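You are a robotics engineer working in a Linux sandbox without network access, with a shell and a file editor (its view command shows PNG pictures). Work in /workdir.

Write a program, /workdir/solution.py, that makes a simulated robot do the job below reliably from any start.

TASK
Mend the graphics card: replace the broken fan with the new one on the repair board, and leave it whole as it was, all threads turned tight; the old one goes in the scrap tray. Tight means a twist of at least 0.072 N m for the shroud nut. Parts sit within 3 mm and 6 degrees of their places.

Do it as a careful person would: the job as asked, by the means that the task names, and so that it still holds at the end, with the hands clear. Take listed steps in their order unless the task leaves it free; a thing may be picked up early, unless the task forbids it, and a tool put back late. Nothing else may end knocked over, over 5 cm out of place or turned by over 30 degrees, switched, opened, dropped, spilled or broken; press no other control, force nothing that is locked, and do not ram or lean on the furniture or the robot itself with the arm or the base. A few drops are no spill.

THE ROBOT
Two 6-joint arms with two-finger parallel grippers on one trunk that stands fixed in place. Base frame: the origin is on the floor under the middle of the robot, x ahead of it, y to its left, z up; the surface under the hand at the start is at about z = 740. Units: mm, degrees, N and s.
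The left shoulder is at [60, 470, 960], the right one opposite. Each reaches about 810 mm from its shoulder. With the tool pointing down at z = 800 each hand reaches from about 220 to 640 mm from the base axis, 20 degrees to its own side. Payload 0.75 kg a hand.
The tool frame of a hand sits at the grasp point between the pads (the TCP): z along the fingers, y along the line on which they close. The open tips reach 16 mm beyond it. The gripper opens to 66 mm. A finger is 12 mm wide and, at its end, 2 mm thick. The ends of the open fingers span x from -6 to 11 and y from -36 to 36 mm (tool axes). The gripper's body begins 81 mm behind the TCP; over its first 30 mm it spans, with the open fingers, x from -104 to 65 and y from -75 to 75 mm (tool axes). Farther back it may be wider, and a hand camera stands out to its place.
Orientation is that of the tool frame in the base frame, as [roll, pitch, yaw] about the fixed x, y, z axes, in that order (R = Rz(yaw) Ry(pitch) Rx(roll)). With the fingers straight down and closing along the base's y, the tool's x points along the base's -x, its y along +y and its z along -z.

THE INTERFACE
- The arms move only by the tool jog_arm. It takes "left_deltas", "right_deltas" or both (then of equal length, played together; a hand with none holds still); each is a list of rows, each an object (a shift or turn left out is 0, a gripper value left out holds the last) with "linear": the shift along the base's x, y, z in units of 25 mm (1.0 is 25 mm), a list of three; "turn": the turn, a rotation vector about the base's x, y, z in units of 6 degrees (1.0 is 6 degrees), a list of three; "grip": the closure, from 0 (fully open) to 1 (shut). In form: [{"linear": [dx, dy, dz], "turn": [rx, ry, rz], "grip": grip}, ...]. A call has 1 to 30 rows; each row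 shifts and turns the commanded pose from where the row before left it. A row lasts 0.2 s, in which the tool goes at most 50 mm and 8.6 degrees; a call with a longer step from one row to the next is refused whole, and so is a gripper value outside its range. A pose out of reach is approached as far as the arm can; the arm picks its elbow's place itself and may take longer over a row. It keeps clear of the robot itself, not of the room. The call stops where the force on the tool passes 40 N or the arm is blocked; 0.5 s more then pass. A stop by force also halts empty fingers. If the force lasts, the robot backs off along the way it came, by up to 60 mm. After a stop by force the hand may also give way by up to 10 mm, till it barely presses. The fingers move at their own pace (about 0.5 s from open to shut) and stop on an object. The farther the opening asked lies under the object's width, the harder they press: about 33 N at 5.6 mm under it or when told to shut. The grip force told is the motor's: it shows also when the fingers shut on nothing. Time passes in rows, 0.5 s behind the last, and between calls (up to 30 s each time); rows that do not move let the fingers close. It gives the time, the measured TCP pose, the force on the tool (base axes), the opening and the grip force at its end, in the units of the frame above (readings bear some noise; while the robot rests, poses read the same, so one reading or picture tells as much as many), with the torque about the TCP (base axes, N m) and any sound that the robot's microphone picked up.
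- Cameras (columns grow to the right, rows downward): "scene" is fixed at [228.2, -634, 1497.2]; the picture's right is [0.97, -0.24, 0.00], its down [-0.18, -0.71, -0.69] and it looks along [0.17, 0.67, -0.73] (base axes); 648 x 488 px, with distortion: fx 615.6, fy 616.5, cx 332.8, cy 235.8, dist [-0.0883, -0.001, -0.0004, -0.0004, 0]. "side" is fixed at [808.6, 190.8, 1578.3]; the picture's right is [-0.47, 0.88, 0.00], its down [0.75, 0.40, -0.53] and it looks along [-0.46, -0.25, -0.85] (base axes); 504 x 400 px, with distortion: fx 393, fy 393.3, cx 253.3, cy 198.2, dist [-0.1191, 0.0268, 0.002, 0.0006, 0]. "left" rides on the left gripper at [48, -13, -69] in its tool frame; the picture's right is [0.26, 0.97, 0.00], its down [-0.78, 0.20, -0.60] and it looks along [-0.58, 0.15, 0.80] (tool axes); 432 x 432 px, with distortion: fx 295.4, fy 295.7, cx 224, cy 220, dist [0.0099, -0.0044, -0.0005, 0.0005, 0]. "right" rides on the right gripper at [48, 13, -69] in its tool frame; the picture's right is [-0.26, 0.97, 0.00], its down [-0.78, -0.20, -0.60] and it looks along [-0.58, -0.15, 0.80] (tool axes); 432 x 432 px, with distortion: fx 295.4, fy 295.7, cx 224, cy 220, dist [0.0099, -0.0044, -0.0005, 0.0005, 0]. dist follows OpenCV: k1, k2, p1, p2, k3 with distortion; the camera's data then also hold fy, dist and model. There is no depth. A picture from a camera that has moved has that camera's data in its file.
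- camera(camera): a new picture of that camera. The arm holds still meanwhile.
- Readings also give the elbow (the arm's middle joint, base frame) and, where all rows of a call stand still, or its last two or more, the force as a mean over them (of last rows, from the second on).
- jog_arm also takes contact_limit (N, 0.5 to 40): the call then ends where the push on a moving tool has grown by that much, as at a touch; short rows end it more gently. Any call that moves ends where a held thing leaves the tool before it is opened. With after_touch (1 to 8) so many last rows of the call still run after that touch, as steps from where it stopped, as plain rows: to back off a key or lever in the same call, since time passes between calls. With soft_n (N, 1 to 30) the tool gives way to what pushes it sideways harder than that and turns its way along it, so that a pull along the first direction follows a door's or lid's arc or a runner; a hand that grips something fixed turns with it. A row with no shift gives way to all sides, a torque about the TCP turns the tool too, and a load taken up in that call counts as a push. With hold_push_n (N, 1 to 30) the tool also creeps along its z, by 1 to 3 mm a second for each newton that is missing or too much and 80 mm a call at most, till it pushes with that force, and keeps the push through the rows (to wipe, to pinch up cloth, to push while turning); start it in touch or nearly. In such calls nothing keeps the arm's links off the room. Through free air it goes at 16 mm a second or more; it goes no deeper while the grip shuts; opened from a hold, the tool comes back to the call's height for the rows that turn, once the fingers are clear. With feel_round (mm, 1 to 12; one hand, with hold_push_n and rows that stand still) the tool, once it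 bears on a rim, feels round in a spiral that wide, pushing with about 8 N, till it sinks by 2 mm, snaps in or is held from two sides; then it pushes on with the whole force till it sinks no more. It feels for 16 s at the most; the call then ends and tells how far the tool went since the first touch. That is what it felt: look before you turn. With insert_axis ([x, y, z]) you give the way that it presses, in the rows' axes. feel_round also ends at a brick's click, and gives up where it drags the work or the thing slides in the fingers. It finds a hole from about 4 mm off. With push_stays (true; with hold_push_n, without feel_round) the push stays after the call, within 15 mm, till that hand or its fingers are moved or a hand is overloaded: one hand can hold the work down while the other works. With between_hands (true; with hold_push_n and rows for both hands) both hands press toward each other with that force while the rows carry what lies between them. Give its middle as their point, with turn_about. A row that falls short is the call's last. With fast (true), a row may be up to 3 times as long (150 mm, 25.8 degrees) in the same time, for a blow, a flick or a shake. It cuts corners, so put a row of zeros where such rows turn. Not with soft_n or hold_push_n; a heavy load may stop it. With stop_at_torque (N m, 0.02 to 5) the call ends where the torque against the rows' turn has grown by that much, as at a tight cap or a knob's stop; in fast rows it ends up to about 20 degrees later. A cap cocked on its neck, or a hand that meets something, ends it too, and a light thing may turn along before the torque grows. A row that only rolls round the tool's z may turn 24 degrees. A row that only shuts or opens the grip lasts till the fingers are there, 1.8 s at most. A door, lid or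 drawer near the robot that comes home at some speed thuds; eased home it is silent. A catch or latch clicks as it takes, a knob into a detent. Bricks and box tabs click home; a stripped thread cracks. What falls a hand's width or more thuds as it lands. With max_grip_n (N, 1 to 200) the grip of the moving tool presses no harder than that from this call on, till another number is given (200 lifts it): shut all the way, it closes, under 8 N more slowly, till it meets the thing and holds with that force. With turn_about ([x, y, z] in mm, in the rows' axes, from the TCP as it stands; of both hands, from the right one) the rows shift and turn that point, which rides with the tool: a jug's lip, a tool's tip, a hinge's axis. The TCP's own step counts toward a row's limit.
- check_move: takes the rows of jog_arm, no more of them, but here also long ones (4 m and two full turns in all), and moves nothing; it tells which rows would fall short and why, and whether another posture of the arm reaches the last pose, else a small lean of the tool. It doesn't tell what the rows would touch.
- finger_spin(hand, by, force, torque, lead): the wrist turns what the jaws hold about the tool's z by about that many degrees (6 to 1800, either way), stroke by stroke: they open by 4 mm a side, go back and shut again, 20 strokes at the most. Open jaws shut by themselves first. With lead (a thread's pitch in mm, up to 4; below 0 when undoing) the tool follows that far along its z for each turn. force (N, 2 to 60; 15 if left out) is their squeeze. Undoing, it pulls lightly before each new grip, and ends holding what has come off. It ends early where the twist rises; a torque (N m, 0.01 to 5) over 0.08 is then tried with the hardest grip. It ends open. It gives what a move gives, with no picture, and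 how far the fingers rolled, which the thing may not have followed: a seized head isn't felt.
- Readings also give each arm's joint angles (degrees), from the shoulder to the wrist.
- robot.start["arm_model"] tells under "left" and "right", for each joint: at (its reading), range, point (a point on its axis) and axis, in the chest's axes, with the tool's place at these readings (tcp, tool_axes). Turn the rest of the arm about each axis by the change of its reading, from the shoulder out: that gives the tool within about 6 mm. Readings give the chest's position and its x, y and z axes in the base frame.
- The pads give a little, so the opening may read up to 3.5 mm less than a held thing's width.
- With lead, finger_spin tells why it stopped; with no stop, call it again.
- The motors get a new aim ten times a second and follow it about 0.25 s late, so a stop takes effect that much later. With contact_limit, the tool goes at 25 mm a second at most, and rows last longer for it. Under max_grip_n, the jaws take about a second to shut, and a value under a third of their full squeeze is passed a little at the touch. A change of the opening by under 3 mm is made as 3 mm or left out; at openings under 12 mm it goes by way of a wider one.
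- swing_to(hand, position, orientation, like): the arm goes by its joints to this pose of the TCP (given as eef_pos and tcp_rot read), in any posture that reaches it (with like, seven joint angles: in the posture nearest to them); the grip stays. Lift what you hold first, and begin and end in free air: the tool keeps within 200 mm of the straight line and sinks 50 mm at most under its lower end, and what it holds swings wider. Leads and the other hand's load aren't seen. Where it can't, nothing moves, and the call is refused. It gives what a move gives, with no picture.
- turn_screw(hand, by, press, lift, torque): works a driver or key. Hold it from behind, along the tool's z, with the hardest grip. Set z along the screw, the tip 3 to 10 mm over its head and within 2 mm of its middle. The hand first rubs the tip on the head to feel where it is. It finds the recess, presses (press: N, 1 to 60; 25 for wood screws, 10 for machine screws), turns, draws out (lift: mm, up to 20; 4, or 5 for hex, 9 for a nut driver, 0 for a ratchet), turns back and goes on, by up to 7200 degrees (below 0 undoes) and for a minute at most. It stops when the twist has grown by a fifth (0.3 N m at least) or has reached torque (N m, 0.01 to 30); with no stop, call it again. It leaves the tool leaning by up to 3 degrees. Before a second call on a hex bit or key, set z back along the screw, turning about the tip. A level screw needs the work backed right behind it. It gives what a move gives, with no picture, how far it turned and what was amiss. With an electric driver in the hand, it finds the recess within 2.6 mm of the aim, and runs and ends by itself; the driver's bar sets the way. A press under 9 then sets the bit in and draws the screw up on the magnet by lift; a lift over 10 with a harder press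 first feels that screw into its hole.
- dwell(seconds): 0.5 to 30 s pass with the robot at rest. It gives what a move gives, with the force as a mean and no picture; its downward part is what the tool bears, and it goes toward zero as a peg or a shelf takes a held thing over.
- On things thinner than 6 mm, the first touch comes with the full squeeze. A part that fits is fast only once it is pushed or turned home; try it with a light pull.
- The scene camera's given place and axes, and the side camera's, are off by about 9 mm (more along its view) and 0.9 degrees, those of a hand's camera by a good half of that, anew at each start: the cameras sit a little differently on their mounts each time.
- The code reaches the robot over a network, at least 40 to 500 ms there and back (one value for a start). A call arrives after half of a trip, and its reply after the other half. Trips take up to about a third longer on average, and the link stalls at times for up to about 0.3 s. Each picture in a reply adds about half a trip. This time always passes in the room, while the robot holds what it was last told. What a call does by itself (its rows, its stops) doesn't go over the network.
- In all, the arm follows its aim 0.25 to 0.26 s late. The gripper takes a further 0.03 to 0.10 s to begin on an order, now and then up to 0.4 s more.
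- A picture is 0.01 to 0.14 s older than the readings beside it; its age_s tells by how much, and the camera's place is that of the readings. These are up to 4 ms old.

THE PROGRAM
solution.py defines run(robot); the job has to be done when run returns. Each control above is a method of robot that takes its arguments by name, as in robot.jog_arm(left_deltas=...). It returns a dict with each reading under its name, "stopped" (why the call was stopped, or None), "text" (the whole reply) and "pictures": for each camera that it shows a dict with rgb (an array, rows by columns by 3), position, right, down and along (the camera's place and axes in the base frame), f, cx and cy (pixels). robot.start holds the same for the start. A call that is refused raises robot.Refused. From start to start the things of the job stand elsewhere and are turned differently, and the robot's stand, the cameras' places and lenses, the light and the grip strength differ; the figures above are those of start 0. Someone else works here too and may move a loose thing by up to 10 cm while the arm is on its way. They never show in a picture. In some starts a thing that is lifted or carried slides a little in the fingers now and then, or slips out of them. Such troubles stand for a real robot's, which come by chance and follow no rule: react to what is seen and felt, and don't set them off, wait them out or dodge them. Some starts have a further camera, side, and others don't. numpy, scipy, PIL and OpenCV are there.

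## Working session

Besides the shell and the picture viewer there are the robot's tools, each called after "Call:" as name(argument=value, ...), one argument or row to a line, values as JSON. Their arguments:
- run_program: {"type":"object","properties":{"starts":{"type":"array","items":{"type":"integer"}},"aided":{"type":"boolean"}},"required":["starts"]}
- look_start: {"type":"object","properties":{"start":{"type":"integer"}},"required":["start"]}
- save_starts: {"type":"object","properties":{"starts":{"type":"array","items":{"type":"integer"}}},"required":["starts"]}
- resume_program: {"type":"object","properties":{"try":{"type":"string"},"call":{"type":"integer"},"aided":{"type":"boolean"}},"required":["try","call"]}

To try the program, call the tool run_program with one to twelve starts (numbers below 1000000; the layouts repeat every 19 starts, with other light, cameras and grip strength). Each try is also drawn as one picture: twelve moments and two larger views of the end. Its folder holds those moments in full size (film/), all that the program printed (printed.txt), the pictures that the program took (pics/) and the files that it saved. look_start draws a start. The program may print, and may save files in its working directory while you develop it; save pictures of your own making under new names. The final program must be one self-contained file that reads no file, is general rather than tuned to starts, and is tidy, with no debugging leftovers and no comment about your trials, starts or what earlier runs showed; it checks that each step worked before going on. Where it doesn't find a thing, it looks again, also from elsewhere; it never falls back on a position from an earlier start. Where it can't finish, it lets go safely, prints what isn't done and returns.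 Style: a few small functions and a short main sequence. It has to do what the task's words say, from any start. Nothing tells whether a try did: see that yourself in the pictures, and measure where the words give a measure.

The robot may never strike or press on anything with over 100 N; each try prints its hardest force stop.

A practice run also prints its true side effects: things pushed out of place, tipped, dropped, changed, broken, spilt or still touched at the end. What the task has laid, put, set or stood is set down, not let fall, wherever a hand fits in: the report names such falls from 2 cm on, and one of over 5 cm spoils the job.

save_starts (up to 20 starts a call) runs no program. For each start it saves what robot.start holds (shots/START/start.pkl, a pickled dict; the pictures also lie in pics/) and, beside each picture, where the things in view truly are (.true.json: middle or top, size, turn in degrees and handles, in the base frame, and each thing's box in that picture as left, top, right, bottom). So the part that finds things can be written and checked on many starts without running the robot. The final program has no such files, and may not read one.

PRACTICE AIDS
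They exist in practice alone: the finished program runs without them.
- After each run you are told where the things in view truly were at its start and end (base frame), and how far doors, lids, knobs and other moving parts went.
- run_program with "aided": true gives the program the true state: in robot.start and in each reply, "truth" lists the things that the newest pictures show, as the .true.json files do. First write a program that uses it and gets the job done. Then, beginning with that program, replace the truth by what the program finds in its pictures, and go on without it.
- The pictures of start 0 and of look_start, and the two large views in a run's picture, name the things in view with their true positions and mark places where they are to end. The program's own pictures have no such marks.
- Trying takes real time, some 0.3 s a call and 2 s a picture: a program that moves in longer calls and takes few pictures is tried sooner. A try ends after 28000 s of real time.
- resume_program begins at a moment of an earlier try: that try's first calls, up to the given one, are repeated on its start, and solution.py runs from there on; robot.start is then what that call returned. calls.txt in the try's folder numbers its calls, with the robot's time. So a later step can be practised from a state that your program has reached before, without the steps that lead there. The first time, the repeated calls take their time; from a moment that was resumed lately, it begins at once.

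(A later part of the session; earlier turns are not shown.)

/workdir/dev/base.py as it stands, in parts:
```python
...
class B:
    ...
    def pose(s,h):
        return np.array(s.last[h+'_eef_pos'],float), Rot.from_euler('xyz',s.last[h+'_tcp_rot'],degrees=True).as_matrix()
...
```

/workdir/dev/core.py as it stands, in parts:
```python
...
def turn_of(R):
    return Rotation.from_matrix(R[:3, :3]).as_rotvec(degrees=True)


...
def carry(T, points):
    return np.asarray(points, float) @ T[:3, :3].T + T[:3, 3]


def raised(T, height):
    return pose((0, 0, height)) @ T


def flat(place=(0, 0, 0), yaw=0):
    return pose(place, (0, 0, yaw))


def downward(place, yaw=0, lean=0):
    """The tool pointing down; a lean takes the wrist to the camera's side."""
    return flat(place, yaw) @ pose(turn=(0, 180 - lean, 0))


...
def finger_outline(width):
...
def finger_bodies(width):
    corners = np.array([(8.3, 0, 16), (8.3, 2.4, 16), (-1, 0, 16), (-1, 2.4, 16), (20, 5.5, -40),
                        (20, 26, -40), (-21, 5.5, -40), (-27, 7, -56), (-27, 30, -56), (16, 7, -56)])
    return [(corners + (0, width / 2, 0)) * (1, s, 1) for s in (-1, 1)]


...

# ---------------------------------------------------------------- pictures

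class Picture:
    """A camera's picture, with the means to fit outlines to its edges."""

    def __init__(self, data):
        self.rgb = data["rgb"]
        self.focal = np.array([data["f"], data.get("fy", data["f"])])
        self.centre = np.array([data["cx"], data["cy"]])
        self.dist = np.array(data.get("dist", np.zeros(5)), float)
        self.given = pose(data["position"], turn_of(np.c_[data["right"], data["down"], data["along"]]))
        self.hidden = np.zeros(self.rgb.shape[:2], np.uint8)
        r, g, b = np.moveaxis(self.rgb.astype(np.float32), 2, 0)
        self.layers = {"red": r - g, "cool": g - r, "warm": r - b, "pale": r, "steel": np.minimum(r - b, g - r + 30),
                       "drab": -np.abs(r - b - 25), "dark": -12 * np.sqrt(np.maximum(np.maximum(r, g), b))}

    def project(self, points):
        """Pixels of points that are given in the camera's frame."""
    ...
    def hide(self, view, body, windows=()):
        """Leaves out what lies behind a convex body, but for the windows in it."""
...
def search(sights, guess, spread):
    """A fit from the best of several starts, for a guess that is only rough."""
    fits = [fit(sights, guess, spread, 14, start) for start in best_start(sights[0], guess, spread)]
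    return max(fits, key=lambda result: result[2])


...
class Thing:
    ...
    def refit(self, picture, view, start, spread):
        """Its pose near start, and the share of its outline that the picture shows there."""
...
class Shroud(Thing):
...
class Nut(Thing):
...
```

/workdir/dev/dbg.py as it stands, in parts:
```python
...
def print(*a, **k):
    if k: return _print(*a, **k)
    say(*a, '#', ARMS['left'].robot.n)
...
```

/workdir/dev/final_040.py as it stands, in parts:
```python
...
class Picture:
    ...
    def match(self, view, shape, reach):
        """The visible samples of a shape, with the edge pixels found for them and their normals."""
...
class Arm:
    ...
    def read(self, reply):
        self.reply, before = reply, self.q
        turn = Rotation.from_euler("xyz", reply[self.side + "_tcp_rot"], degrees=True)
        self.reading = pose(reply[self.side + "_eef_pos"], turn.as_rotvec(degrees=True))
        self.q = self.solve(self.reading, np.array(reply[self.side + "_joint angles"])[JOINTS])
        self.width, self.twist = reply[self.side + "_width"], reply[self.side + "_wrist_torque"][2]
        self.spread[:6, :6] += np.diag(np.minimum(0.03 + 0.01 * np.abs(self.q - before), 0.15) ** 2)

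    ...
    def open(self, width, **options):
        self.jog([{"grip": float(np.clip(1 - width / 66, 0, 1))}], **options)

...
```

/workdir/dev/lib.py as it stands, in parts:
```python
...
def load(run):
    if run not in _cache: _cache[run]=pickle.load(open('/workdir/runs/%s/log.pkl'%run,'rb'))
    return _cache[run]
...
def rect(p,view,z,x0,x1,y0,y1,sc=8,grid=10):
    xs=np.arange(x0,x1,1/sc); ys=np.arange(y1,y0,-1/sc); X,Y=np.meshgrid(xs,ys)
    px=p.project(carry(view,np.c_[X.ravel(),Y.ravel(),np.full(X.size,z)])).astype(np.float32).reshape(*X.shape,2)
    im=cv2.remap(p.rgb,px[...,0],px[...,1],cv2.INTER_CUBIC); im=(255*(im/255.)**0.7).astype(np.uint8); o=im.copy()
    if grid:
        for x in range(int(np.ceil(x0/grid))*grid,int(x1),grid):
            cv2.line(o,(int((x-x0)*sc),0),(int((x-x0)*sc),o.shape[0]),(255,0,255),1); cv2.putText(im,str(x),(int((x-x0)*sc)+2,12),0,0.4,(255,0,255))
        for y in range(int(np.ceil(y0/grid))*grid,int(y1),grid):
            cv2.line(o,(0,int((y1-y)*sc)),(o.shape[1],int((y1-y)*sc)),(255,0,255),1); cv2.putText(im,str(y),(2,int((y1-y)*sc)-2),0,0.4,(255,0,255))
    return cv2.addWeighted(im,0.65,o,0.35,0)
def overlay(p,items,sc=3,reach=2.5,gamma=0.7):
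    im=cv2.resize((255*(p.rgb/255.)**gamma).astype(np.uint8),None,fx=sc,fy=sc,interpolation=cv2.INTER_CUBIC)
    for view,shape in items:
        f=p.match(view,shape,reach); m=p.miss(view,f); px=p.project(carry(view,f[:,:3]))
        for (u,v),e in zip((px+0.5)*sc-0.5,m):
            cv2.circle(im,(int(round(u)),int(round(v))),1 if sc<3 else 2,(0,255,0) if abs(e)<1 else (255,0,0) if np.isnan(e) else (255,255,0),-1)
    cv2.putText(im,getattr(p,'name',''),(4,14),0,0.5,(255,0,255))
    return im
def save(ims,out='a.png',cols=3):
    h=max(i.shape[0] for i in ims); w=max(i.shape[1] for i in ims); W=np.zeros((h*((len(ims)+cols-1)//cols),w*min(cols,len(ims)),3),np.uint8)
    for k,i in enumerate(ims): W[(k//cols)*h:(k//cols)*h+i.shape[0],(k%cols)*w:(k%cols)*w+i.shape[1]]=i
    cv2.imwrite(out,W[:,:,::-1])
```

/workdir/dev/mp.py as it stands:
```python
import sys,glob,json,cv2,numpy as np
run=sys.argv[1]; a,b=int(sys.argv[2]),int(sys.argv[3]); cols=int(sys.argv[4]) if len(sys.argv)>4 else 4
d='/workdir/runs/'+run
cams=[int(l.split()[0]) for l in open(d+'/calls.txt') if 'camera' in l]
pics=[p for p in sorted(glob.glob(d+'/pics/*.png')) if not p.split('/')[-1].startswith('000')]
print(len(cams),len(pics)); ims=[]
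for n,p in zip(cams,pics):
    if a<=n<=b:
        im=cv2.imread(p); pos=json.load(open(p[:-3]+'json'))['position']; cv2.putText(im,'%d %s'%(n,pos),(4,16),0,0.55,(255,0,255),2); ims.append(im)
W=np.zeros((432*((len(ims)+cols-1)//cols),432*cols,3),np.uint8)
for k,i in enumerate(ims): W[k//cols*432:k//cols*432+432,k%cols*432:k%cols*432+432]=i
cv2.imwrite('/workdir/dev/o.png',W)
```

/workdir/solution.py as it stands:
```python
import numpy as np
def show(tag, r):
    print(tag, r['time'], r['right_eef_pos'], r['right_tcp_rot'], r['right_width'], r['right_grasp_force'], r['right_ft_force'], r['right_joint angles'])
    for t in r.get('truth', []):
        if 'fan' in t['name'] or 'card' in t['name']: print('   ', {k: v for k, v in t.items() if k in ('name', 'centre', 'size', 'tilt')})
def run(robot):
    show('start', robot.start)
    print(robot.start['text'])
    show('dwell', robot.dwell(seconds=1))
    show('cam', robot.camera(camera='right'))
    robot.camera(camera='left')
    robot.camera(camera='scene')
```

```bash
cd /workdir && cp dev/final_040.py solution.py && cat > dev/t48.py <<'EOF'
import sys,glob,json,re,numpy as np,collections
R=collections.defaultdict(list)
for d in sorted(sum([glob.glob('/workdir/runs/%s*'%a) for a in sys.argv[1:]],[])):
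    cams=[int(l.split()[0]) for l in open(d+'/calls.txt') if 'camera' in l]
    pics=[p for p in sorted(glob.glob(d+'/pics/*.json'),key=lambda p:int(p.split('/')[-1].split('_')[0])) if not p.split('/')[-1].startswith('000') and 'true' not in p]
    if len(cams)!=len(pics): print(d,len(cams),len(pics)); continue
    P={n:np.array(json.load(open(p))['position']) for n,p in zip(cams,pics)}
    L=open(d+'/log.txt').read().split('\n')
    for a,b in zip(L,L[1:]):
        m=re.match(r'  refit (.*?) # (\d+) \S+ by \[.*?\] at \[(.*?)\]',a); k=re.match(r'  held  (.*?) # (\d+) \S+ by \[(.*?)\]',b)
        if m and k and int(k.group(2))==int(m.group(2))+2 and m.group(1)==k.group(1):
            R[m.group(1).replace('left ','').replace('right ','')].append((*(P[int(k.group(2))]-P[int(m.group(2))]),float(m.group(3).split()[2]),float(k.group(3).split()[2])))
np.set_printoptions(precision=1,suppress=True,linewidth=200)
for k,v in R.items():
    v=np.array(v); print(k,len(v)); print(' dz',np.sort(v[:,2])); print(' seen z',np.percentile(v[:,3],[0,10,50,90,100]),'by',np.percentile(v[:,4],[0,10,50,90,100]))
EOF
python3 dev/t48.py 037 038 039; python3 dev/mp.py 040_start305 470 660
```

```text
/workdir/runs/037_start200 103 0
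/workdir/runs/037_start201 103 0
/workdir/runs/037_start202 103 0
/workdir/runs/037_start203 109 0
/workdir/runs/037_start204 136 0
/workdir/runs/037_start205 103 0
/workdir/runs/037_start206 167 0
/workdir/runs/037_start207 103 0
/workdir/runs/037_start208 111 0
/workdir/runs/037_start209 105 0
/workdir/runs/037_start210 103 0
/workdir/runs/037_start211 115 0
/workdir/runs/038_start206 111 0
/workdir/runs/038_start212 103 0
/workdir/runs/038_start213 113 0
/workdir/runs/038_start214 104 0
/workdir/runs/038_start215 110 0
/workdir/runs/038_start216 113 0
/workdir/runs/038_start217 109 0
/workdir/runs/038_start218 104 0
/workdir/runs/038_start219 103 0
/workdir/runs/038_start220 104 0
/workdir/runs/038_start221 107 0
/workdir/runs/038_start222 121 0
/workdir/runs/039_start100 105 0
/workdir/runs/039_start102 123 0
/workdir/runs/039_start11 103 0
/workdir/runs/039_start110 106 0
/workdir/runs/039_start114 110 0
/workdir/runs/039_start115 112 0
/workdir/runs/039_start116 109 0
/workdir/runs/039_start117 103 0
/workdir/runs/039_start118 111 0
/workdir/runs/039_start223 103 0
/workdir/runs/039_start224 103 0
/workdir/runs/039_start4 115 0
118 118
```

```bash
cd /workdir/runs/040_start305; sed -n 380,751p calls.txt | awk '{if ($4!="jog_arm") printf "%s:%s:%s ", $1,$2,substr($4,1,3)}'
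```

```text
381:586.0:cam 383:587.5:cam 386:591.6:cam 391:597.3:cam 393:599.8:cam 400:608.6:cam 403:611.9:cam 413:623.9:cam 417:629.7:cam 422:634.6:cam 424:636.5:cam 496:789.2:swi 498:791.3:cam 505:798.6:cam 507:800.6:cam 522:821.6:swi 524:824.3:cam 530:830.6:cam 534:834.9:cam 549:855.6:swi 551:858.2:cam 557:864.6:cam 559:866.5:cam 572:885.1:swi 574:887.7:cam 580:893.9:cam 585:899.2:cam 599:918.7:swi 601:921.2:cam 607:927.6:cam 611:932.0:cam 625:952.1:swi 627:955.0:cam 635:966.7:cam 638:970.3:cam 643:976.0:cam 645:977.5:cam 648:981.8:cam 653:987.4:cam 655:989.1:cam 665:1001.5:cam 667:1003.7:cam 671:1008.5:cam 675:1013.6:cam 680:1018.1:cam 682:1020.0:cam 748:1169.7:swi 750:1171.6:cam 
```

```bash
cd /workdir && python3 dev/mp.py 040_start305 420 560 3; ls runs/039_start4 | head; ls runs/039_start4/pics | head; df -h /workdir | tail -1
```

```text
118 118
calls.txt
film.png
gos.pkl
log.txt
n0013.jpg
n0015.jpg
n0016.jpg
n0018.jpg
n0020.jpg
n0022.jpg
/dev/vda        252G  3.5G   78G   5% /ls: cannot access 'runs/039_start4/pics': No such file or directory
```

View /workdir/dev/o.png

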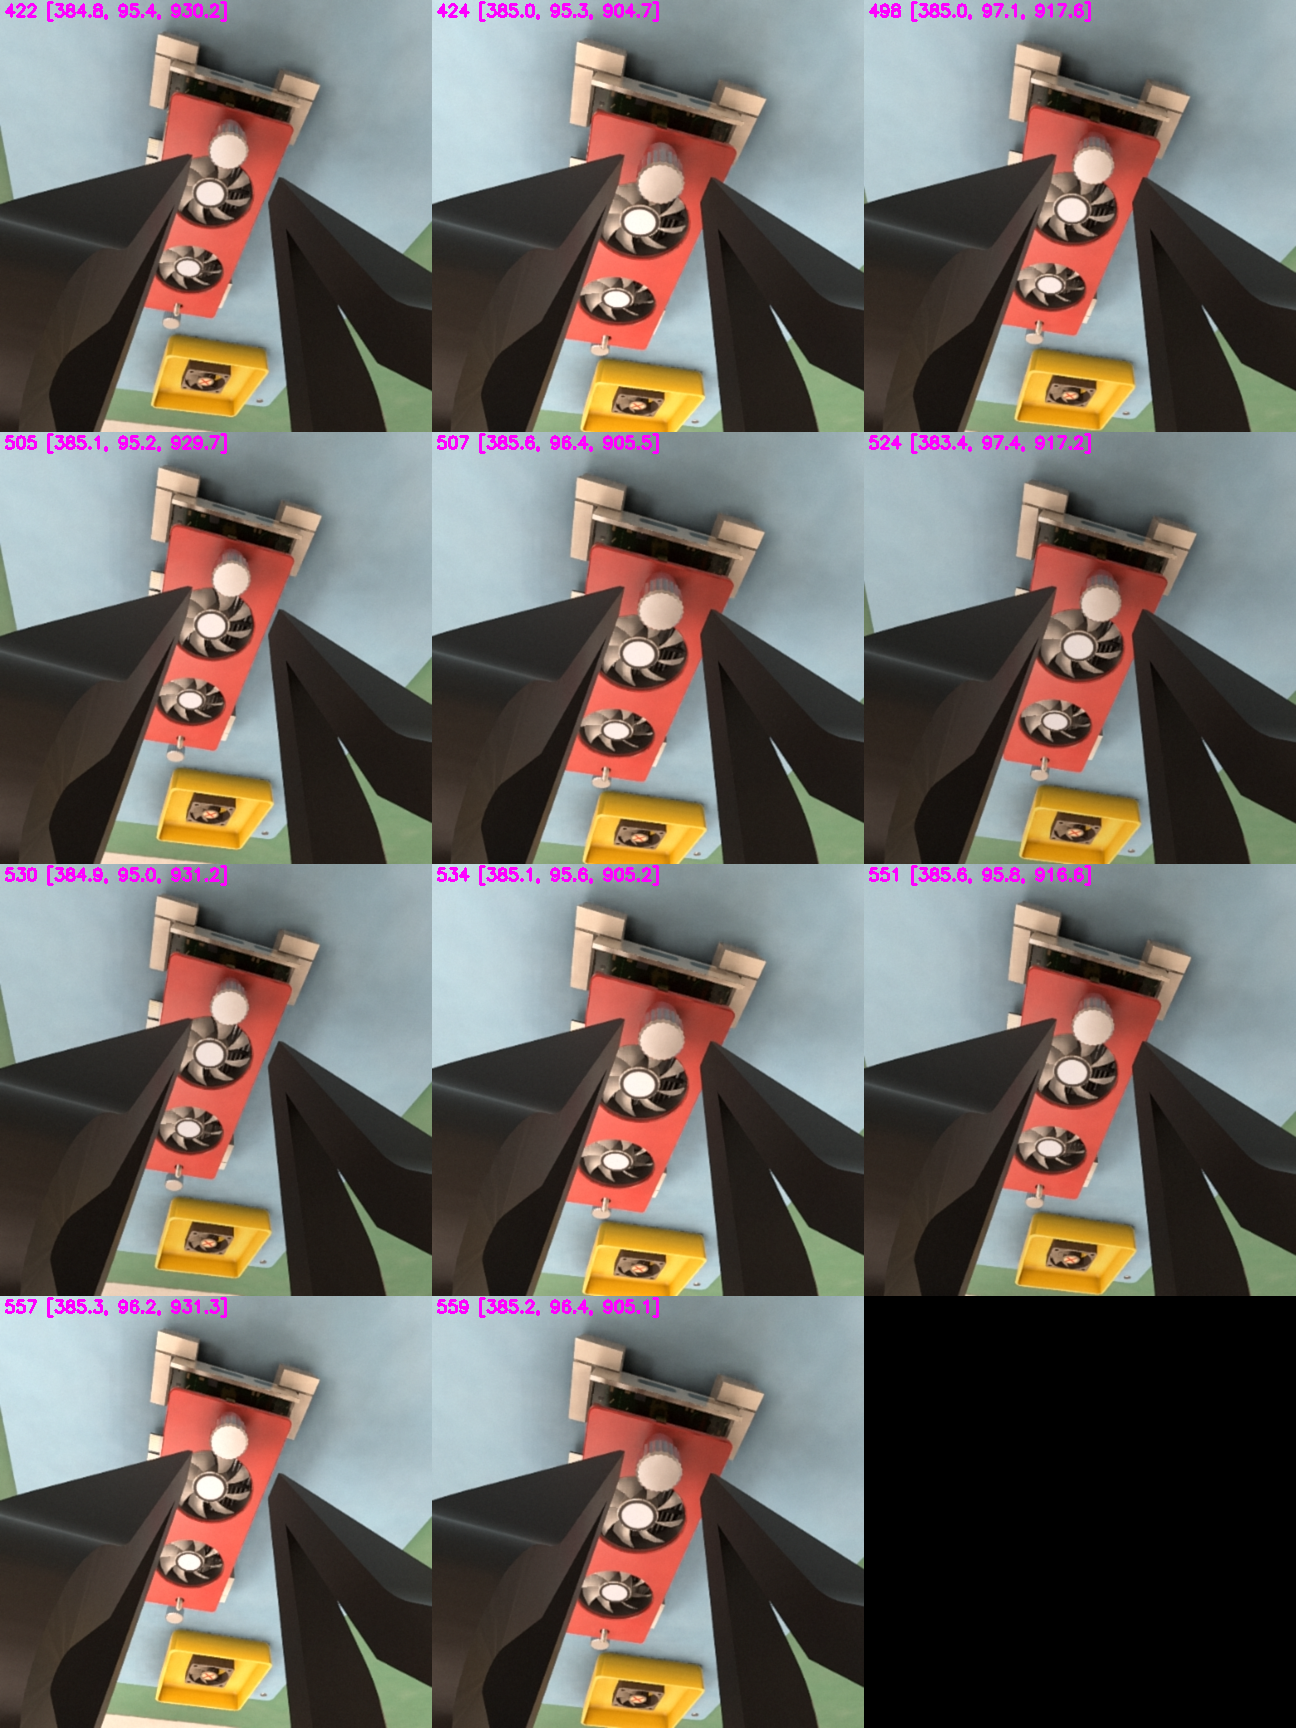

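```bash
cd /workdir/dev && cat > lib2.py <<'EOF'
exec(open('/workdir/dev/lib.py').read())
import glob,json
def pics_of(run):
    d='/workdir/runs/'+run
    cams=[int(l.split()[0]) for l in open(d+'/calls.txt') if 'camera' in l]
    pics=[p for p in sorted(glob.glob(d+'/pics/*.png'),key=lambda p:int(p.split('/')[-1].split('_')[0])) if not p.split('/')[-1].startswith('000')]
    return dict(zip(cams,pics))
def data_of(p):
    return dict(json.load(open(p[:-3]+'json')),rgb=cv2.imread(p)[:,:,::-1].copy())
NOM={s:pose((48,-13*k,-69),turn_of(np.c_[(0.26*k,0.97,0),(-0.78,0.2*k,-0.6),(-0.58,0.15*k,0.8)])) for s,k in (('left',1),('right',-1))}
def mount_of(run,side):
    ps=[p for p in pics_of(run).values() if side in p][:2]; sights=[]
    for p,w in zip(ps,(38,66)):
        sights.insert(0,(Picture(data_of(p)),lambda x: inv(NOM[side]@pose(x[:3],x[3:])),lambda eye,o=finger_outline(w):o))
    x,_,_,share=search(sights,np.zeros(6),np.diag([4,4,8,.5,.5,.5])**2)
    return NOM[side]@pose(x[:3],x[3:])
def view_over_stud(P,side,mount,h):
    yaw=-90 if side=='left' else 90; best=None
    for y in (69,-69):
        cam=downward((0,y,h),yaw)@mount; sh=Shroud('s',flat((0,0,28)))
        f=lambda x:inv(pose(x[:3])@pose((0,y,60))@pose(turn=x[3:])@pose((0,-y,-60))@cam)
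        r=search([(P,lambda x:f(x)@sh.seat,sh.shape)],np.zeros(6),np.diag([4,4,5,2,2,2])**2)
        if best is None or r[2]>best[0][2]: best=(r,f(r[0]),y)
    return best[1],best[2],best[0][3]
EOF
cat > t49.py <<'EOF'
exec(open('/workdir/dev/lib2.py').read())
run='040_start305'; M=mount_of(run,'left'); PP=pics_of(run); ims=[]; nut=Nut('n')
for n in (417,498,524,551):
    P=Picture(data_of(PP[n]))
    for b in finger_bodies(28.3): P.hide(inv(M),b)
    v,y,s=view_over_stud(P,'left',M,98)
    T,sh=nut.refit(P,v,flat((0,y,45)),(0.3,0.3,4,0.5,0.5,1)); print(n,s,T[:3,3],sh)
    px=P.project(carry(v,[(0,y,61),(0,y+8,55),(15,y,41),(60,y,0)])).astype(int); print([P.rgb[b-1:b+2,a-1:a+2].mean((0,1)).round() for a,b in px])
    ims.append(overlay(P,[(v@T,nut.shape)],sc=5)[450:1050,850:1450])
save(ims,'o.png',2)
EOF
python3 t49.py
```

```text
417 0.9622641509433962 [-0.38 68.85 45.24] 0.21052631578947367
[array([221., 194., 175.]), array([115.,  66.,  62.]), array([154.,  64.,  53.]), array([121., 135., 138.])]
498 0.9514563106796117 [ 0.01 68.94 41.94] 0.3684210526315789
[array([240., 214., 196.]), array([114.,  81.,  79.]), array([155.,  67.,  56.]), array([124., 137., 141.])]
524 0.9519230769230769 [ 0.06 68.99 41.78] 0.3333333333333333
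[array([213., 188., 170.]), array([100.,  73.,  74.]), array([138.,  57.,  48.]), array([114., 126., 130.])]
551 0.9519230769230769 [ 0.05 68.95 42.12] 0.3508771929824561
[array([227., 202., 184.]), array([112.,  75.,  72.]), array([147.,  62.,  52.]), array([117., 130., 133.])]
```

View /workdir/dev/o.png

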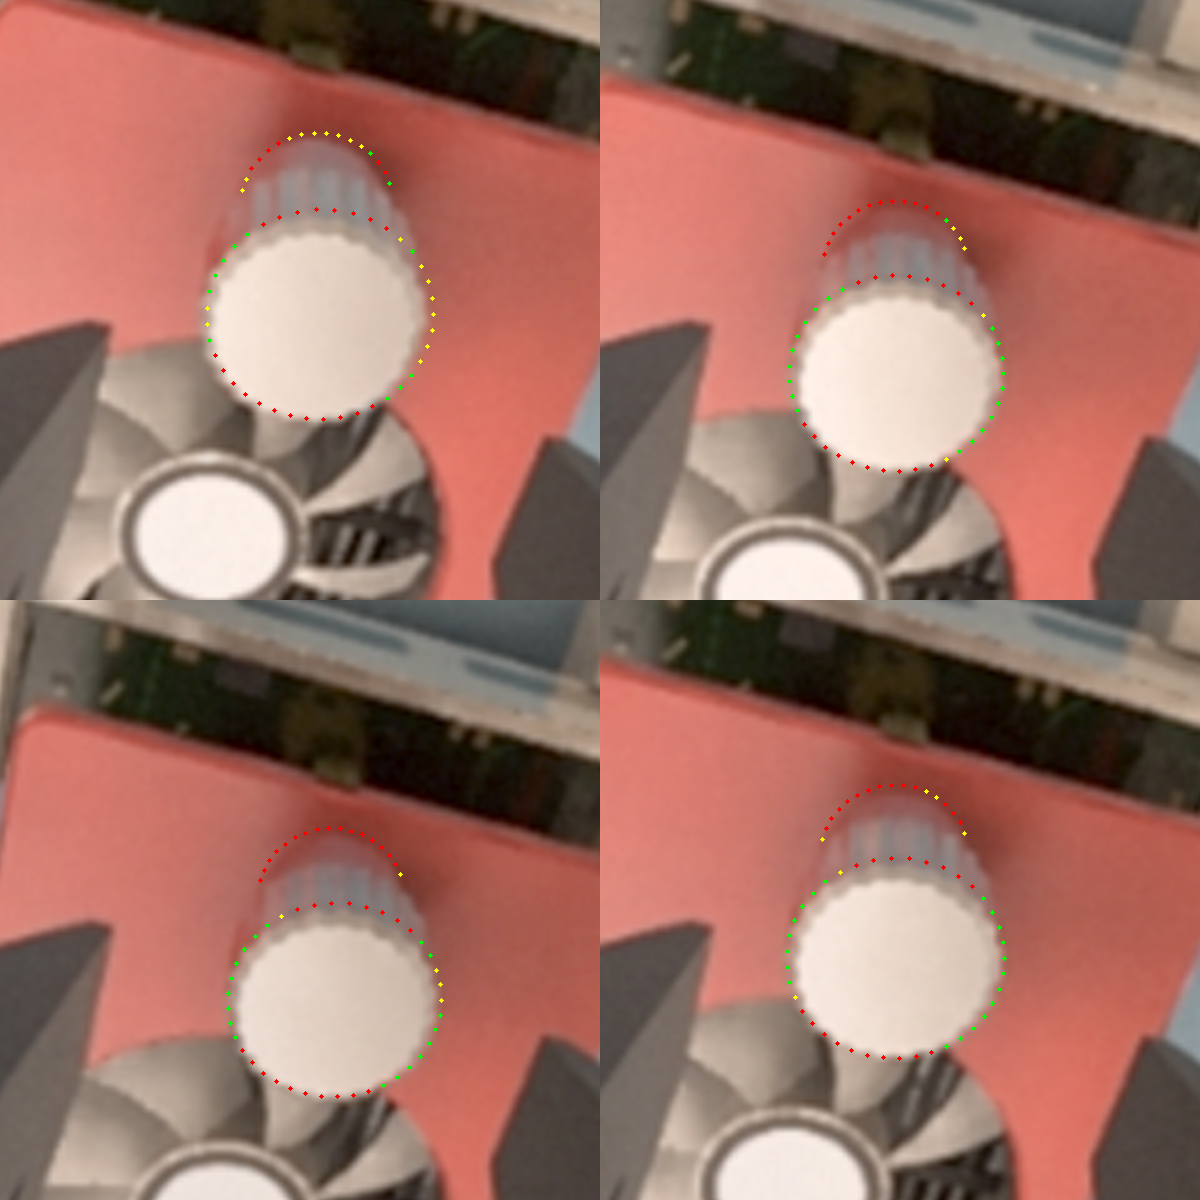

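```bash
cd /workdir/dev && cat > t50.py <<'EOF'
# add the lossless pictures of run 040 to the nut set
exec(open('/workdir/dev/lib2.py').read())
OUT=[]
for d in sorted(glob.glob('/workdir/runs/040_*')):
    run=d.split('/')[-1]; PP=pics_of(run); M={s:mount_of(run,s) for s in ('left','right')}; ns=list(PP)
    sw=[int(l.split()[0]) for l in open(d+'/calls.txt') if 'swing' in l and int(l.split()[0])>380]
    for s in ('left','right'):
        p=[p for p in PP.values() if s in p][4]; im=cv2.imread(p)[:,:,::-1].astype(float).reshape(-1,3); k=(im[:,2]-im[:,0]); c=np.median(im[k>np.percentile(k,90)],0); print(run,s,c,(c/c[1]).round(2))
    last=-99
    for w in sw:
        i=[k for k,n in enumerate(ns) if n>w][0]
        for k,kind,z in ([(i,'tight',41)]+([(i-3,'stud',45)] if w-last>40 else [])):
            f=PP[ns[k]]; side='left' if 'left' in f else 'right'; data=data_of(f); P=Picture(data); data.pop('rgb')
            for b in finger_bodies(28.3): P.hide(inv(M[side]),b)
            v,y,s=view_over_stud(P,side,M[side],98)
            if s>0.85: OUT.append(dict(file=f,data=data,mount=M[side],w=28.3,kind=kind+'P',T=v@flat((0,y,z))))
        last=w
pickle.dump(OUT,open('nutset2.pkl','wb')); print(len(OUT))
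EOF
time python3 t50.py
```

```text
040_start300 left [164. 206. 232.] [0.8  1.   1.13]
040_start300 right [137. 174. 194.] [0.79 1.   1.11]
040_start301 left [156. 197. 220.] [0.79 1.   1.12]
040_start301 right [159. 202. 230.] [0.79 1.   1.14]
040_start302 left [170. 210. 231.] [0.81 1.   1.1 ]
040_start302 right [174. 215. 237.] [0.81 1.   1.1 ]
040_start303 left [186. 225. 250.] [0.83 1.   1.11]
040_start303 right [143. 178. 198.] [0.8  1.   1.11]
040_start304 left [146. 186. 203.] [0.78 1.   1.09]
040_start304 right [137. 172. 189.] [0.8 1.  1.1]
040_start305 left [170. 192. 198.] [0.89 1.   1.03]
040_start305 right [149. 185. 201.] [0.81 1.   1.09]
040_start306 left [129. 162. 182.] [0.8  1.   1.12]
040_start306 right [188. 228. 248.] [0.82 1.   1.09]
040_start307 left [174. 209. 225.] [0.83 1.   1.08]
040_start307 right [173. 212. 233.] [0.82 1.   1.1 ]
040_start308 left [191. 229. 251.] [0.83 1.   1.1 ]
040_start308 right [128. 163. 187.] [0.79 1.   1.15]
040_start309 left [161. 212. 237.] [0.76 1.   1.12]
040_start309 right [155. 197. 214.] [0.79 1.   1.09]
040_start310 left [155. 193. 209.] [0.8  1.   1.08]
040_start310 right [154. 199. 222.] [0.77 1.   1.12]
040_start311 left [141. 187. 212.] [0.75 1.   1.13]
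040_start311 right [152. 192. 215.] [0.79 1.   1.12]
49
real	0m48.278s
user	0m48.072s
sys	0m0.248s
```

```bash
cd /workdir/dev && cat > t51.py <<'EOF'
exec(open('/workdir/dev/lib2.py').read())
for d in sorted(glob.glob('/workdir/runs/040_*')):
    run=d.split('/')[-1]; PP=pics_of(run)
    for s in ('left','right'):
        C=[]
        for p in [p for p in PP.values() if s in p]:
            im=cv2.imread(p)[:,:,::-1].astype(float).reshape(-1,3); k=(im[:,2]-im[:,0]); c=np.median(im[k>0.6*np.percentile(k,99)],0); C.append(c[::2]/c[1])
        C=np.array(C); print(run,s,'first',C[1],'r',np.percentile(C[:,0],[0,10,50,90,100]),'b',np.percentile(C[:,1],[0,10,50,90,100]))
EOF
time python3 t51.py
```

```text
040_start300 left first [0.8  1.12] r [0.79 0.8  0.8  0.81 0.81] b [1.12 1.12 1.13 1.13 1.14]
040_start300 right first [0.8  1.11] r [0.79 0.79 0.79 0.8  0.8 ] b [1.1  1.11 1.12 1.12 1.12]
040_start301 left first [0.79 1.11] r [0.78 0.78 0.79 0.79 0.8 ] b [1.11 1.11 1.11 1.12 1.12]
040_start301 right first [0.79 1.13] r [0.77 0.78 0.78 0.79 0.8 ] b [1.12 1.13 1.13 1.14 1.14]
040_start302 left first [0.82 1.09] r [0.81 0.81 0.82 0.82 0.83] b [1.08 1.09 1.1  1.1  1.1 ]
040_start302 right first [0.81 1.1 ] r [0.81 0.81 0.82 0.82 0.82] b [1.09 1.1  1.1  1.11 1.11]
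040_start303 left first [0.83 1.11] r [0.82 0.83 0.83 0.84 0.84] b [1.09 1.1  1.11 1.11 1.11]
040_start303 right first [0.81 1.11] r [0.8  0.81 0.81 0.81 0.82] b [1.1  1.1  1.1  1.11 1.11]
040_start304 left first [0.8  1.09] r [0.78 0.79 0.79 0.8  0.8 ] b [1.08 1.08 1.09 1.09 1.09]
040_start304 right first [0.8 1.1] r [0.79 0.79 0.79 0.8  0.8 ] b [1.08 1.09 1.09 1.1  1.1 ]
040_start305 left first [0.9  1.03] r [0.89 0.89 0.9  0.9  0.91] b [1.02 1.03 1.03 1.04 1.04]
040_start305 right first [0.81 1.08] r [0.81 0.81 0.81 0.82 0.82] b [1.07 1.07 1.08 1.08 1.09]
040_start306 left first [0.82 1.09] r [0.8  0.8  0.81 0.81 0.82] b [1.09 1.1  1.12 1.12 1.13]
040_start306 right first [0.83 1.08] r [0.82 0.83 0.83 0.83 0.84] b [1.07 1.08 1.08 1.08 1.09]
040_start307 left first [0.84 1.07] r [0.83 0.83 0.84 0.85 0.85] b [1.06 1.07 1.08 1.09 1.09]
040_start307 right first [0.83 1.09] r [0.81 0.82 0.82 0.83 0.83] b [1.09 1.09 1.1  1.1  1.1 ]
040_start308 left first [0.84 1.09] r [0.83 0.84 0.84 0.85 0.85] b [1.09 1.1  1.11 1.11 1.11]
040_start308 right first [0.79 1.14] r [0.79 0.79 0.8  0.8  0.8 ] b [1.14 1.14 1.14 1.14 1.15]
040_start309 left first [0.77 1.11] r [0.76 0.76 0.77 0.77 0.77] b [1.08 1.11 1.12 1.13 1.13]
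040_start309 right first [0.79 1.07] r [0.77 0.79 0.79 0.79 0.79] b [1.07 1.08 1.08 1.09 1.09]
040_start310 left first [0.81 1.08] r [0.81 0.81 0.81 0.82 0.82] b [1.08 1.08 1.09 1.09 1.09]
040_start310 right first [0.78 1.11] r [0.77 0.77 0.78 0.78 0.79] b [1.09 1.1  1.11 1.12 1.12]
040_start311 left first [0.76 1.14] r [0.75 0.75 0.76 0.76 0.77] b [1.13 1.14 1.14 1.15 1.15]
040_start311 right first [0.8  1.11] r [0.79 0.79 0.8  0.8  0.8 ] b [1.11 1.11 1.12 1.12 1.13]
real	0m26.021s
user	0m24.451s
sys	0m0.720s
```

```bash
cd /workdir/dev && cp core.py core_v9.py && cp job.py job_v9.py && python3 - <<'EOF'
s=open('core.py').read()
s=s.replace('''        self.rgb = data["rgb"]
''','''        self.rgb = balanced(data["rgb"].astype(np.float32))
''').replace("np.moveaxis(self.rgb.astype(np.float32), 2, 0)","np.moveaxis(self.rgb, 2, 0)")
s=s.replace('''# ---------------------------------------------------------------- pictures

''','''# ---------------------------------------------------------------- pictures

BOARD_BLUE = np.float32([0.8, 1, 1.11])   # the repair board's red, green and blue, over its green


def balanced(rgb):
    """A picture without its colour cast, which shows in the blue of the board."""
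    blue = rgb[..., 2] - rgb[..., 0]
    bluest = np.percentile(blue, 99)
    board = np.median(rgb[blue >= min(0.6 * bluest, bluest)], 0).clip(1)
    return rgb * (BOARD_BLUE * board[1] / board).clip(0.8, 1.2)


''')
open('core.py','w').write(s)
s=open('lib.py').read()
s=s.replace("(255*(p.rgb/255.)**gamma)","(255*(p.rgb.clip(0,255)/255.)**gamma)").replace("im=(255*(im/255.)**0.7)","im=(255*(im.clip(0,255)/255.)**0.7)")
open('lib.py','w').write(s)
EOF
cat > t46.py <<'EOF'
exec(open('/workdir/dev/lib.py').read())
import collections
cv2.setNumThreads(1)
D=pickle.load(open('nutset.pkl','rb'))[::2]+pickle.load(open('nutset2.pkl','rb'))
R=collections.defaultdict(list); n=Nut('n')
for p in D:
    P=Picture(dict(p['data'],rgb=cv2.imread(p['file'])[:,:,::-1]))
    for b in finger_bodies(p['w']): P.hide(inv(p['mount']),b)
    r,g,b=np.moveaxis(P.rgb,2,0)
    for expr in sys.argv[1:]:
        P.layers['steel']=eval(expr)
        k=p['kind']
        T,s=n.refit(P,p['T'],raised(np.eye(4),3 if 'tight' in k else 0),(0.3,0.3,4,.5,.5,1) if 'tight' in k else (0.5,0.5,1.5,2,2,2) if 'stud' in k else (3,3,1.5,.7,.7,3))
        R[expr,k].append((s,*T[:3,3]))
for k,v in sorted(R.items()):
    v=np.array(v); print('  ',k,len(v),'share',np.percentile(v[:,0],[0,5,50,100]),'z',np.percentile(v[:,3],[0,10,50,90,100]),'sd',v[:,1:3].std(0))
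EOF
export OMP_NUM_THREADS=1 OPENBLAS_NUM_THREADS=1; (python3 t46.py "np.minimum(r-b,g-r+30)" "np.minimum(r-b,g-r+30)+.15*g" > a.txt & python3 t46.py "np.minimum(r-b,g-r+30)+.3*g" "np.minimum(r-b,g-r+30)+.45*g" > b.txt; wait); cat a.txt b.txt
```

```text
   ('np.minimum(r-b,g-r+30)', 'board0') 48 share [0.44 0.49 0.6  0.68] z [-2.7  -1.95 -1.3  -0.11  0.82] sd [0.13 0.76]
   ('np.minimum(r-b,g-r+30)', 'board25') 50 share [0.46 0.5  0.61 0.7 ] z [-2.18 -1.5  -0.96 -0.28  0.5 ] sd [0.11 0.46]
   ('np.minimum(r-b,g-r+30)', 'board80') 53 share [0.29 0.38 0.6  0.69] z [-1.05 -0.84 -0.32  0.33  0.86] sd [0.17 0.22]
   ('np.minimum(r-b,g-r+30)', 'stud') 45 share [0.42 0.46 0.58 0.84] z [-1.72 -1.21 -0.59  0.35  1.4 ] sd [0.28 0.29]
   ('np.minimum(r-b,g-r+30)', 'studP') 22 share [0.53 0.56 0.67 0.98] z [-1.84 -1.16 -0.53  0.56  0.76] sd [0.21 0.28]
   ('np.minimum(r-b,g-r+30)', 'tight') 47 share [0.16 0.26 0.48 0.81] z [-2.43 -1.65  0.27  1.89  5.84] sd [0.26 0.09]
   ('np.minimum(r-b,g-r+30)', 'tightP') 27 share [0.35 0.4  0.6  0.98] z [-2.64 -1.82  0.07  2.1   2.38] sd [0.23 0.12]
   ('np.minimum(r-b,g-r+30)+.15*g', 'board0') 48 share [0.4  0.41 0.49 0.6 ] z [-2.75 -2.23 -1.19 -0.34  0.27] sd [0.15 0.73]
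   ('np.minimum(r-b,g-r+30)+.15*g', 'board25') 50 share [0.28 0.48 0.62 0.7 ] z [-2.37 -1.8  -1.27 -0.49 -0.01] sd [0.11 0.53]
   ('np.minimum(r-b,g-r+30)+.15*g', 'board80') 53 share [0.27 0.3  0.47 0.7 ] z [-1.37 -1.02 -0.52 -0.13 -0.05] sd [0.34 0.39]
   ('np.minimum(r-b,g-r+30)+.15*g', 'stud') 45 share [0.49 0.56 0.68 0.88] z [-1.84 -1.41 -0.65  0.17  1.56] sd [0.28 0.26]
   ('np.minimum(r-b,g-r+30)+.15*g', 'studP') 22 share [0.61 0.67 0.75 0.98] z [-1.88 -1.4  -0.75  0.18  0.77] sd [0.2  0.28]
   ('np.minimum(r-b,g-r+30)+.15*g', 'tight') 47 share [0.24 0.31 0.59 0.93] z [-2.31 -1.83  0.36  2.44  5.45] sd [0.29 0.11]
   ('np.minimum(r-b,g-r+30)+.15*g', 'tightP') 27 share [0.33 0.46 0.67 0.98] z [-2.6  -1.81 -0.12  2.04  2.27] sd [0.21 0.13]
   ('np.minimum(r-b,g-r+30)+.3*g', 'board0') 48 share [0.34 0.39 0.46 0.55] z [-2.53 -2.07 -1.06 -0.24  0.08] sd [0.18 0.63]
   ('np.minimum(r-b,g-r+30)+.3*g', 'board25') 50 share [0.29 0.43 0.6  0.68] z [-2.27 -1.76 -1.22 -0.27  0.58] sd [0.13 0.48]
   ('np.minimum(r-b,g-r+30)+.3*g', 'board80') 53 share [0.26 0.29 0.39 0.7 ] z [-1.27 -1.01 -0.36 -0.09 -0.06] sd [0.37 0.46]
   ('np.minimum(r-b,g-r+30)+.3*g', 'stud') 45 share [0.53 0.57 0.7  0.93] z [-2.02 -1.6  -0.64  0.1   1.6 ] sd [0.28 0.25]
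   ('np.minimum(r-b,g-r+30)+.3*g', 'studP') 22 share [0.61 0.63 0.77 0.98] z [-1.94 -1.62 -0.82 -0.26  0.75] sd [0.2  0.27]
   ('np.minimum(r-b,g-r+30)+.3*g', 'tight') 47 share [0.25 0.39 0.59 0.81] z [-2.57 -1.8   0.05  2.47  4.09] sd [0.29 0.1 ]
   ('np.minimum(r-b,g-r+30)+.3*g', 'tightP') 27 share [0.3  0.43 0.7  1.  ] z [-2.51 -1.8  -0.61  1.84  2.12] sd [0.2  0.13]
   ('np.minimum(r-b,g-r+30)+.45*g', 'board0') 48 share [0.33 0.38 0.45 0.59] z [-2.41 -2.08 -1.06  0.03  0.34] sd [0.22 0.61]
   ('np.minimum(r-b,g-r+30)+.45*g', 'board25') 50 share [0.32 0.37 0.55 0.65] z [-2.25 -1.65 -0.96  0.04  0.69] sd [0.17 0.43]
   ('np.minimum(r-b,g-r+30)+.45*g', 'board80') 53 share [0.25 0.27 0.37 0.7 ] z [-1.23 -0.99 -0.29 -0.08 -0.01] sd [0.37 0.49]
   ('np.minimum(r-b,g-r+30)+.45*g', 'stud') 45 share [0.49 0.58 0.72 0.93] z [-2.08 -1.65 -0.68  0.17  1.53] sd [0.28 0.25]
   ('np.minimum(r-b,g-r+30)+.45*g', 'studP') 22 share [0.6  0.62 0.77 0.98] z [-1.88 -1.67 -0.81 -0.33  0.75] sd [0.2  0.27]
   ('np.minimum(r-b,g-r+30)+.45*g', 'tight') 47 share [0.28 0.34 0.57 0.79] z [-2.67 -1.79  0.03  2.82  5.53] sd [0.28 0.11]
   ('np.minimum(r-b,g-r+30)+.45*g', 'tightP') 27 share [0.33 0.37 0.7  1.  ] z [-2.5  -1.91 -0.63  1.77  4.25] sd [0.18 0.13]
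```

```bash
cd /workdir/dev && cat > t52.py <<'EOF'
exec(open('/workdir/dev/lib.py').read())
cv2.setNumThreads(1)
if sys.argv[1]=='raw': balanced=lambda x:x
D=[p for p in pickle.load(open('nutset.pkl','rb'))+pickle.load(open('nutset2.pkl','rb')) if 'board' not in p['kind']]
D.sort(key=lambda p:p['file'])
n=Nut('n')
def mk(p):
    P=Picture(dict(p['data'],rgb=cv2.imread(p['file'])[:,:,::-1]))
    for b in finger_bodies(p['w']): P.hide(inv(p['mount']),b)
    return P
R=[]
for p in D:
    P=mk(p)
    if 'stud' in p['kind']:
        T,s=n.refit(P,p['T'],np.eye(4),(0.5,0.5,1.5,2,2,2)); run=os.path.dirname(p['file'])
        U,u=n.refit(P,p['T'],raised(T,-3),(0.3,0.3,4,.5,.5,1))
    elif os.path.dirname(p['file'])==run:
        A,a=n.refit(P,p['T'],raised(T,4),(0.3,0.3,4,.5,.5,1)); B,b=n.refit(P,p['T'],raised(T,1),(0.3,0.3,4,.5,.5,1))
        R.append((T[2,3]+45,s,U[2,3]+45,u,A[2,3]+41,a,B[2,3]+41,b))
        if '305' in run: print(np.array(R[-1]))
print(np.percentile(R,[0,5,50,95,100],axis=0))
EOF
export OMP_NUM_THREADS=1 OPENBLAS_NUM_THREADS=1; (python3 t52.py raw > a.txt & python3 t52.py bal > b.txt; wait); cat a.txt b.txt
```

```text
[45.48  0.44 45.18  0.47 48.31  0.24 43.57  0.16]
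[45.48  0.44 45.18  0.47 48.54  0.26 43.76  0.17]
[45.48  0.44 45.18  0.47 48.27  0.26 43.79  0.19]
[45.48  0.44 45.18  0.47 46.1   0.17 43.03  0.22]
[45.48  0.44 45.18  0.47 48.58  0.28 43.27  0.28]
[45.48  0.44 45.18  0.47 43.31  0.33 43.13  0.33]
[44.17  0.71 44.04  0.69 40.17  0.72 40.1   0.72]
[[43.18  0.31 42.89  0.31 39.02  0.17 38.85  0.16]
 [43.74  0.43 43.46  0.44 39.38  0.28 39.26  0.28]
 [44.73  0.57 44.45  0.58 40.84  0.53 40.64  0.55]
 [45.88  0.72 45.66  0.72 46.11  0.74 43.04  0.74]
 [46.35  0.97 46.84  0.97 48.58  1.   43.79  1.  ]]
[45.55  0.53 45.23  0.53 42.    0.4  41.87  0.36]
[45.55  0.53 45.23  0.53 42.48  0.34 42.36  0.33]
[45.55  0.53 45.23  0.53 48.25  0.28 43.19  0.26]
[45.55  0.53 45.23  0.53 42.56  0.31 42.48  0.33]
[45.55  0.53 45.23  0.53 43.11  0.28 42.67  0.31]
[45.55  0.53 45.23  0.53 42.95  0.5  42.78  0.48]
[44.23  0.71 44.13  0.69 40.2   0.69 40.13  0.69]
[[43.16  0.38 42.93  0.37 39.14  0.23 38.66  0.25]
 [43.68  0.42 43.44  0.46 39.56  0.32 39.29  0.35]
 [44.69  0.58 44.46  0.59 40.77  0.54 40.59  0.54]
 [45.95  0.74 45.79  0.74 43.27  0.76 42.48  0.76]
 [46.4   0.98 46.32  0.97 48.59  1.   43.19  1.  ]]
```

```bash
cd /workdir/dev && python3 - <<'EOF'
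import glob,re,numpy as np
R={8:[],9:[]}
for f in sorted(glob.glob('/workdir/runs/03[3789]*/log.txt')):
    step=0; rolls={8:[],9:[]}
    for l in open(f):
        if l.startswith('STEP'): step=int(l.split()[1])
        if l.startswith('rolled') and step in rolls: rolls[step].append(float(re.search(r' roll (\S+)',l).group(1)))
    for s in rolls:
        if rolls[s]: R[s].append(round(sum(r+165 for r in rolls[s][:-1])/360,1))
for s in R: print(sorted(R[s]))
EOF
grep -A40 "STEP 5" ../runs/039_start4/log.txt | cut -c1-220 | head -24; grep  "rolled" ../runs/039_start4/log.txt | tail -10 | cut -c1-220
```

```text
[6.0, 6.0, 6.0, 6.0, 6.0, 6.0, 6.0, 6.0, 6.0, 6.0, 6.0, 6.0, 6.0, 6.0, 6.0, 6.0, 6.0, 6.0, 6.0, 6.0, 6.0, 6.0, 6.0, 6.0, 6.0, 6.0, 6.0, 6.0, 6.0, 6.0, 6.0, 6.0, 6.0, 6.0, 6.1, 6.1, 6.1, 6.1, 6.1, 6.1, 6.1, 6.1, 6.1, 6.1, 6.1, 6.2, 6.4]
[6.0, 6.0, 6.0, 6.0, 6.0, 6.0, 6.0, 6.0, 6.0, 6.0, 6.0, 6.0, 6.0, 6.0, 6.0, 6.0, 6.0, 6.0, 6.0, 6.0, 6.0, 6.0, 6.0, 6.0, 6.0, 6.0, 6.0, 6.0, 6.0, 6.0, 6.0, 6.0, 6.0, 6.0, 6.0, 6.1, 6.1, 6.1, 6.1, 6.1, 6.1, 6.1, 6.1, 6.1, 6.1, 6.6]
STEP 5 scrap broken fan # 266 t 399.8 cpu 25
  choose broken fan 16 None
  choose broken fan 32 ('left', 0, 0, 0, 'cramped', np.int64(0))
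  locate left # 270 True 342 0.84 1 jump [ 0.23 -0.05  0.36 -0.07  0.1   0.06]
  refit broken fan # 270 0.88 by [-0.02  0.08  0.33 -0.06 -0.04  0.19] at [-0.02 31.08 26.33] [(393, 104, 780, -90, 0)]
  locate left # 272 True 330 0.83 1 jump [-0.31  0.4   0.21 -0.01  0.    0.08]
  refit broken fan # 272 0.86 by [-0.    0.12  0.11 -0.02 -0.   -0.09] at [-0.03 31.2  26.44] [(393, 104, 780, -90, 0)]
  locate left # 274 True 317 0.83 1 jump [ 0.57  0.13 -0.21  0.04  0.01  0.04]
  refit broken fan # 274 0.87 by [-0.07  0.09  0.04  0.01  0.29 -0.06] at [-0.09 31.28 26.48] [(393, 104, 780, -90, 0)]
  held  broken fan # 276 0.85 by [-0.03  0.03  0.04  0.23  0.07  0.05] [(393, 104, 780, -90, 0)]
  spot broken fan [-90. -30.]
  held  broken fan # 279 0.83 by [ 0.01 -0.03 -0.11  0.12  0.15  0.01] [(393, 105, 817, -90, 0)]
  locate left # 279 True 109 0.82 1 jump [-0.11  0.03 -0.04 -0.03 -0.02  0.04]
  held  broken fan # 285 1.00 by [ 0.04  0.03 -0.    0.15 -0.24  0.06] [(301, 42, 787, -90, 1)]
  locate left # 285 True 49 1.00 1 jump [-1.11 -0.09 -0.17  0.03  0.03 -0.09]
  held  broken fan # 287 1.00 by [-0.01  0.06  0.07  0.02 -0.05  0.02] [(304, 43, 762, -90, 0)]
  locate left # 287 False 20 1.00 1 jump [0. 0. 0. 0. 0. 0.]
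pressed left # 288 load [-88.62 -30.14   0.65   0.01  -0.05   0.2 ] roll 30.8 w 49.0 z 767.4 F [-4.9, 10.5, 8.6] -0.04 [(305, 42, 754, -90, 0)]
  locate left # 292 True 51 1.00 1 jump [ 0.21 -0.4   0.57 -0.06 -0.04 -0.05]
  refit broken fan # 292 1.00 by [ 0.06 -0.64  0.39  0.52  0.07 -0.08] at [-88.56 -30.79   1.04] [(305, 42, 754, -90, 0)]
  choose broken fan 32 ('right', 0, 0, 0, 'cramped', np.int64(0))
  locate right # 298 True 149 0.81 1 jump [ 0.92  0.1   1.43 -0.01  0.04  0.17]
  refit broken fan # 298 0.98 by [ 0.53 -0.56 -0.46  0.05 -0.09  0.07] at [-88.03 -31.34   0.58] [(305, 42, 754, -90, 0)]
  locate right # 300 True 70 0.86 1 jump [-0.11 -0.29 -0.43 -0.07  0.04 -0.06]
rolled left # 526 tool [-1.04 67.88 63.16] roll -85.7 w 14.5 z 812.5 F [-2.2, 2.0, 0.9] 0.0 [(393, 141, 799, 162, 0), (468, 58, 758, -179, 0)]
rolled left # 598 tool [ -1.08 -69.99  66.18] roll 132.8 w 14.2 z 815.7 F [5.6, -6.5, 7.2] -0.01 [(393, 141, 799, 162, 0), (393, 3, 803, -114, 0)]
rolled left # 606 tool [ -1.42 -69.68  64.13] roll 132.6 w 14.2 z 813.7 F [-7.5, 7.9, 0.6] 0.02 [(393, 141, 799, 162, 0), (393, 3, 802, -51, 0)]
rolled left # 614 tool [ -1.02 -69.71  64.66] roll 132.8 w 14.2 z 814.2 F [-1.6, 4.0, -0.1] 0.01 [(393, 142, 799, 162, 0), (393, 4, 802, 11, 0)]
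rolled left # 622 tool [  0.2  -70.42  66.69] roll 132.8 w 14.2 z 816.2 F [-4.5, 5.7, -1.1] 0.02 [(393, 141, 799, 162, 0), (393, 3, 801, 73, 0)]
rolled left # 631 tool [ -1.59 -69.61  63.79] roll 132.3 w 14.5 z 813.3 F [-7.1, 9.3, 0.2] 0.09 [(393, 142, 799, 162, 0), (393, 4, 801, 134, 0)]
rolled left # 638 tool [ -1.04 -69.78  62.81] roll 132.6 w 14.0 z 812.4 F [-5.6, 7.8, 0.6] 0.05 [(392, 142, 799, 162, 0), (392, 4, 800, -166, 0)]
rolled left # 645 tool [ -0.24 -69.61  63.46] roll 132.2 w 14.2 z 813.0 F [3.2, -4.0, 4.3] 0.03 [(393, 142, 799, 162, 0), (393, 4, 799, -104, 0)]
rolled left # 653 tool [ -0.17 -69.66  62.28] roll -81.3 w 14.2 z 811.9 F [-0.1, -0.1, -0.6] -0.1 [(393, 142, 799, 162, 0), (393, 4, 800, 170, 0)]
rolled left # 656 tool [ -0.26 -69.66  62.78] roll -80.6 w 14.2 z 812.4 F [-1.2, 0.6, 1.0] -0.09 [(393, 142, 799, 162, 0), (392, 4, 800, 169, 0)]
```

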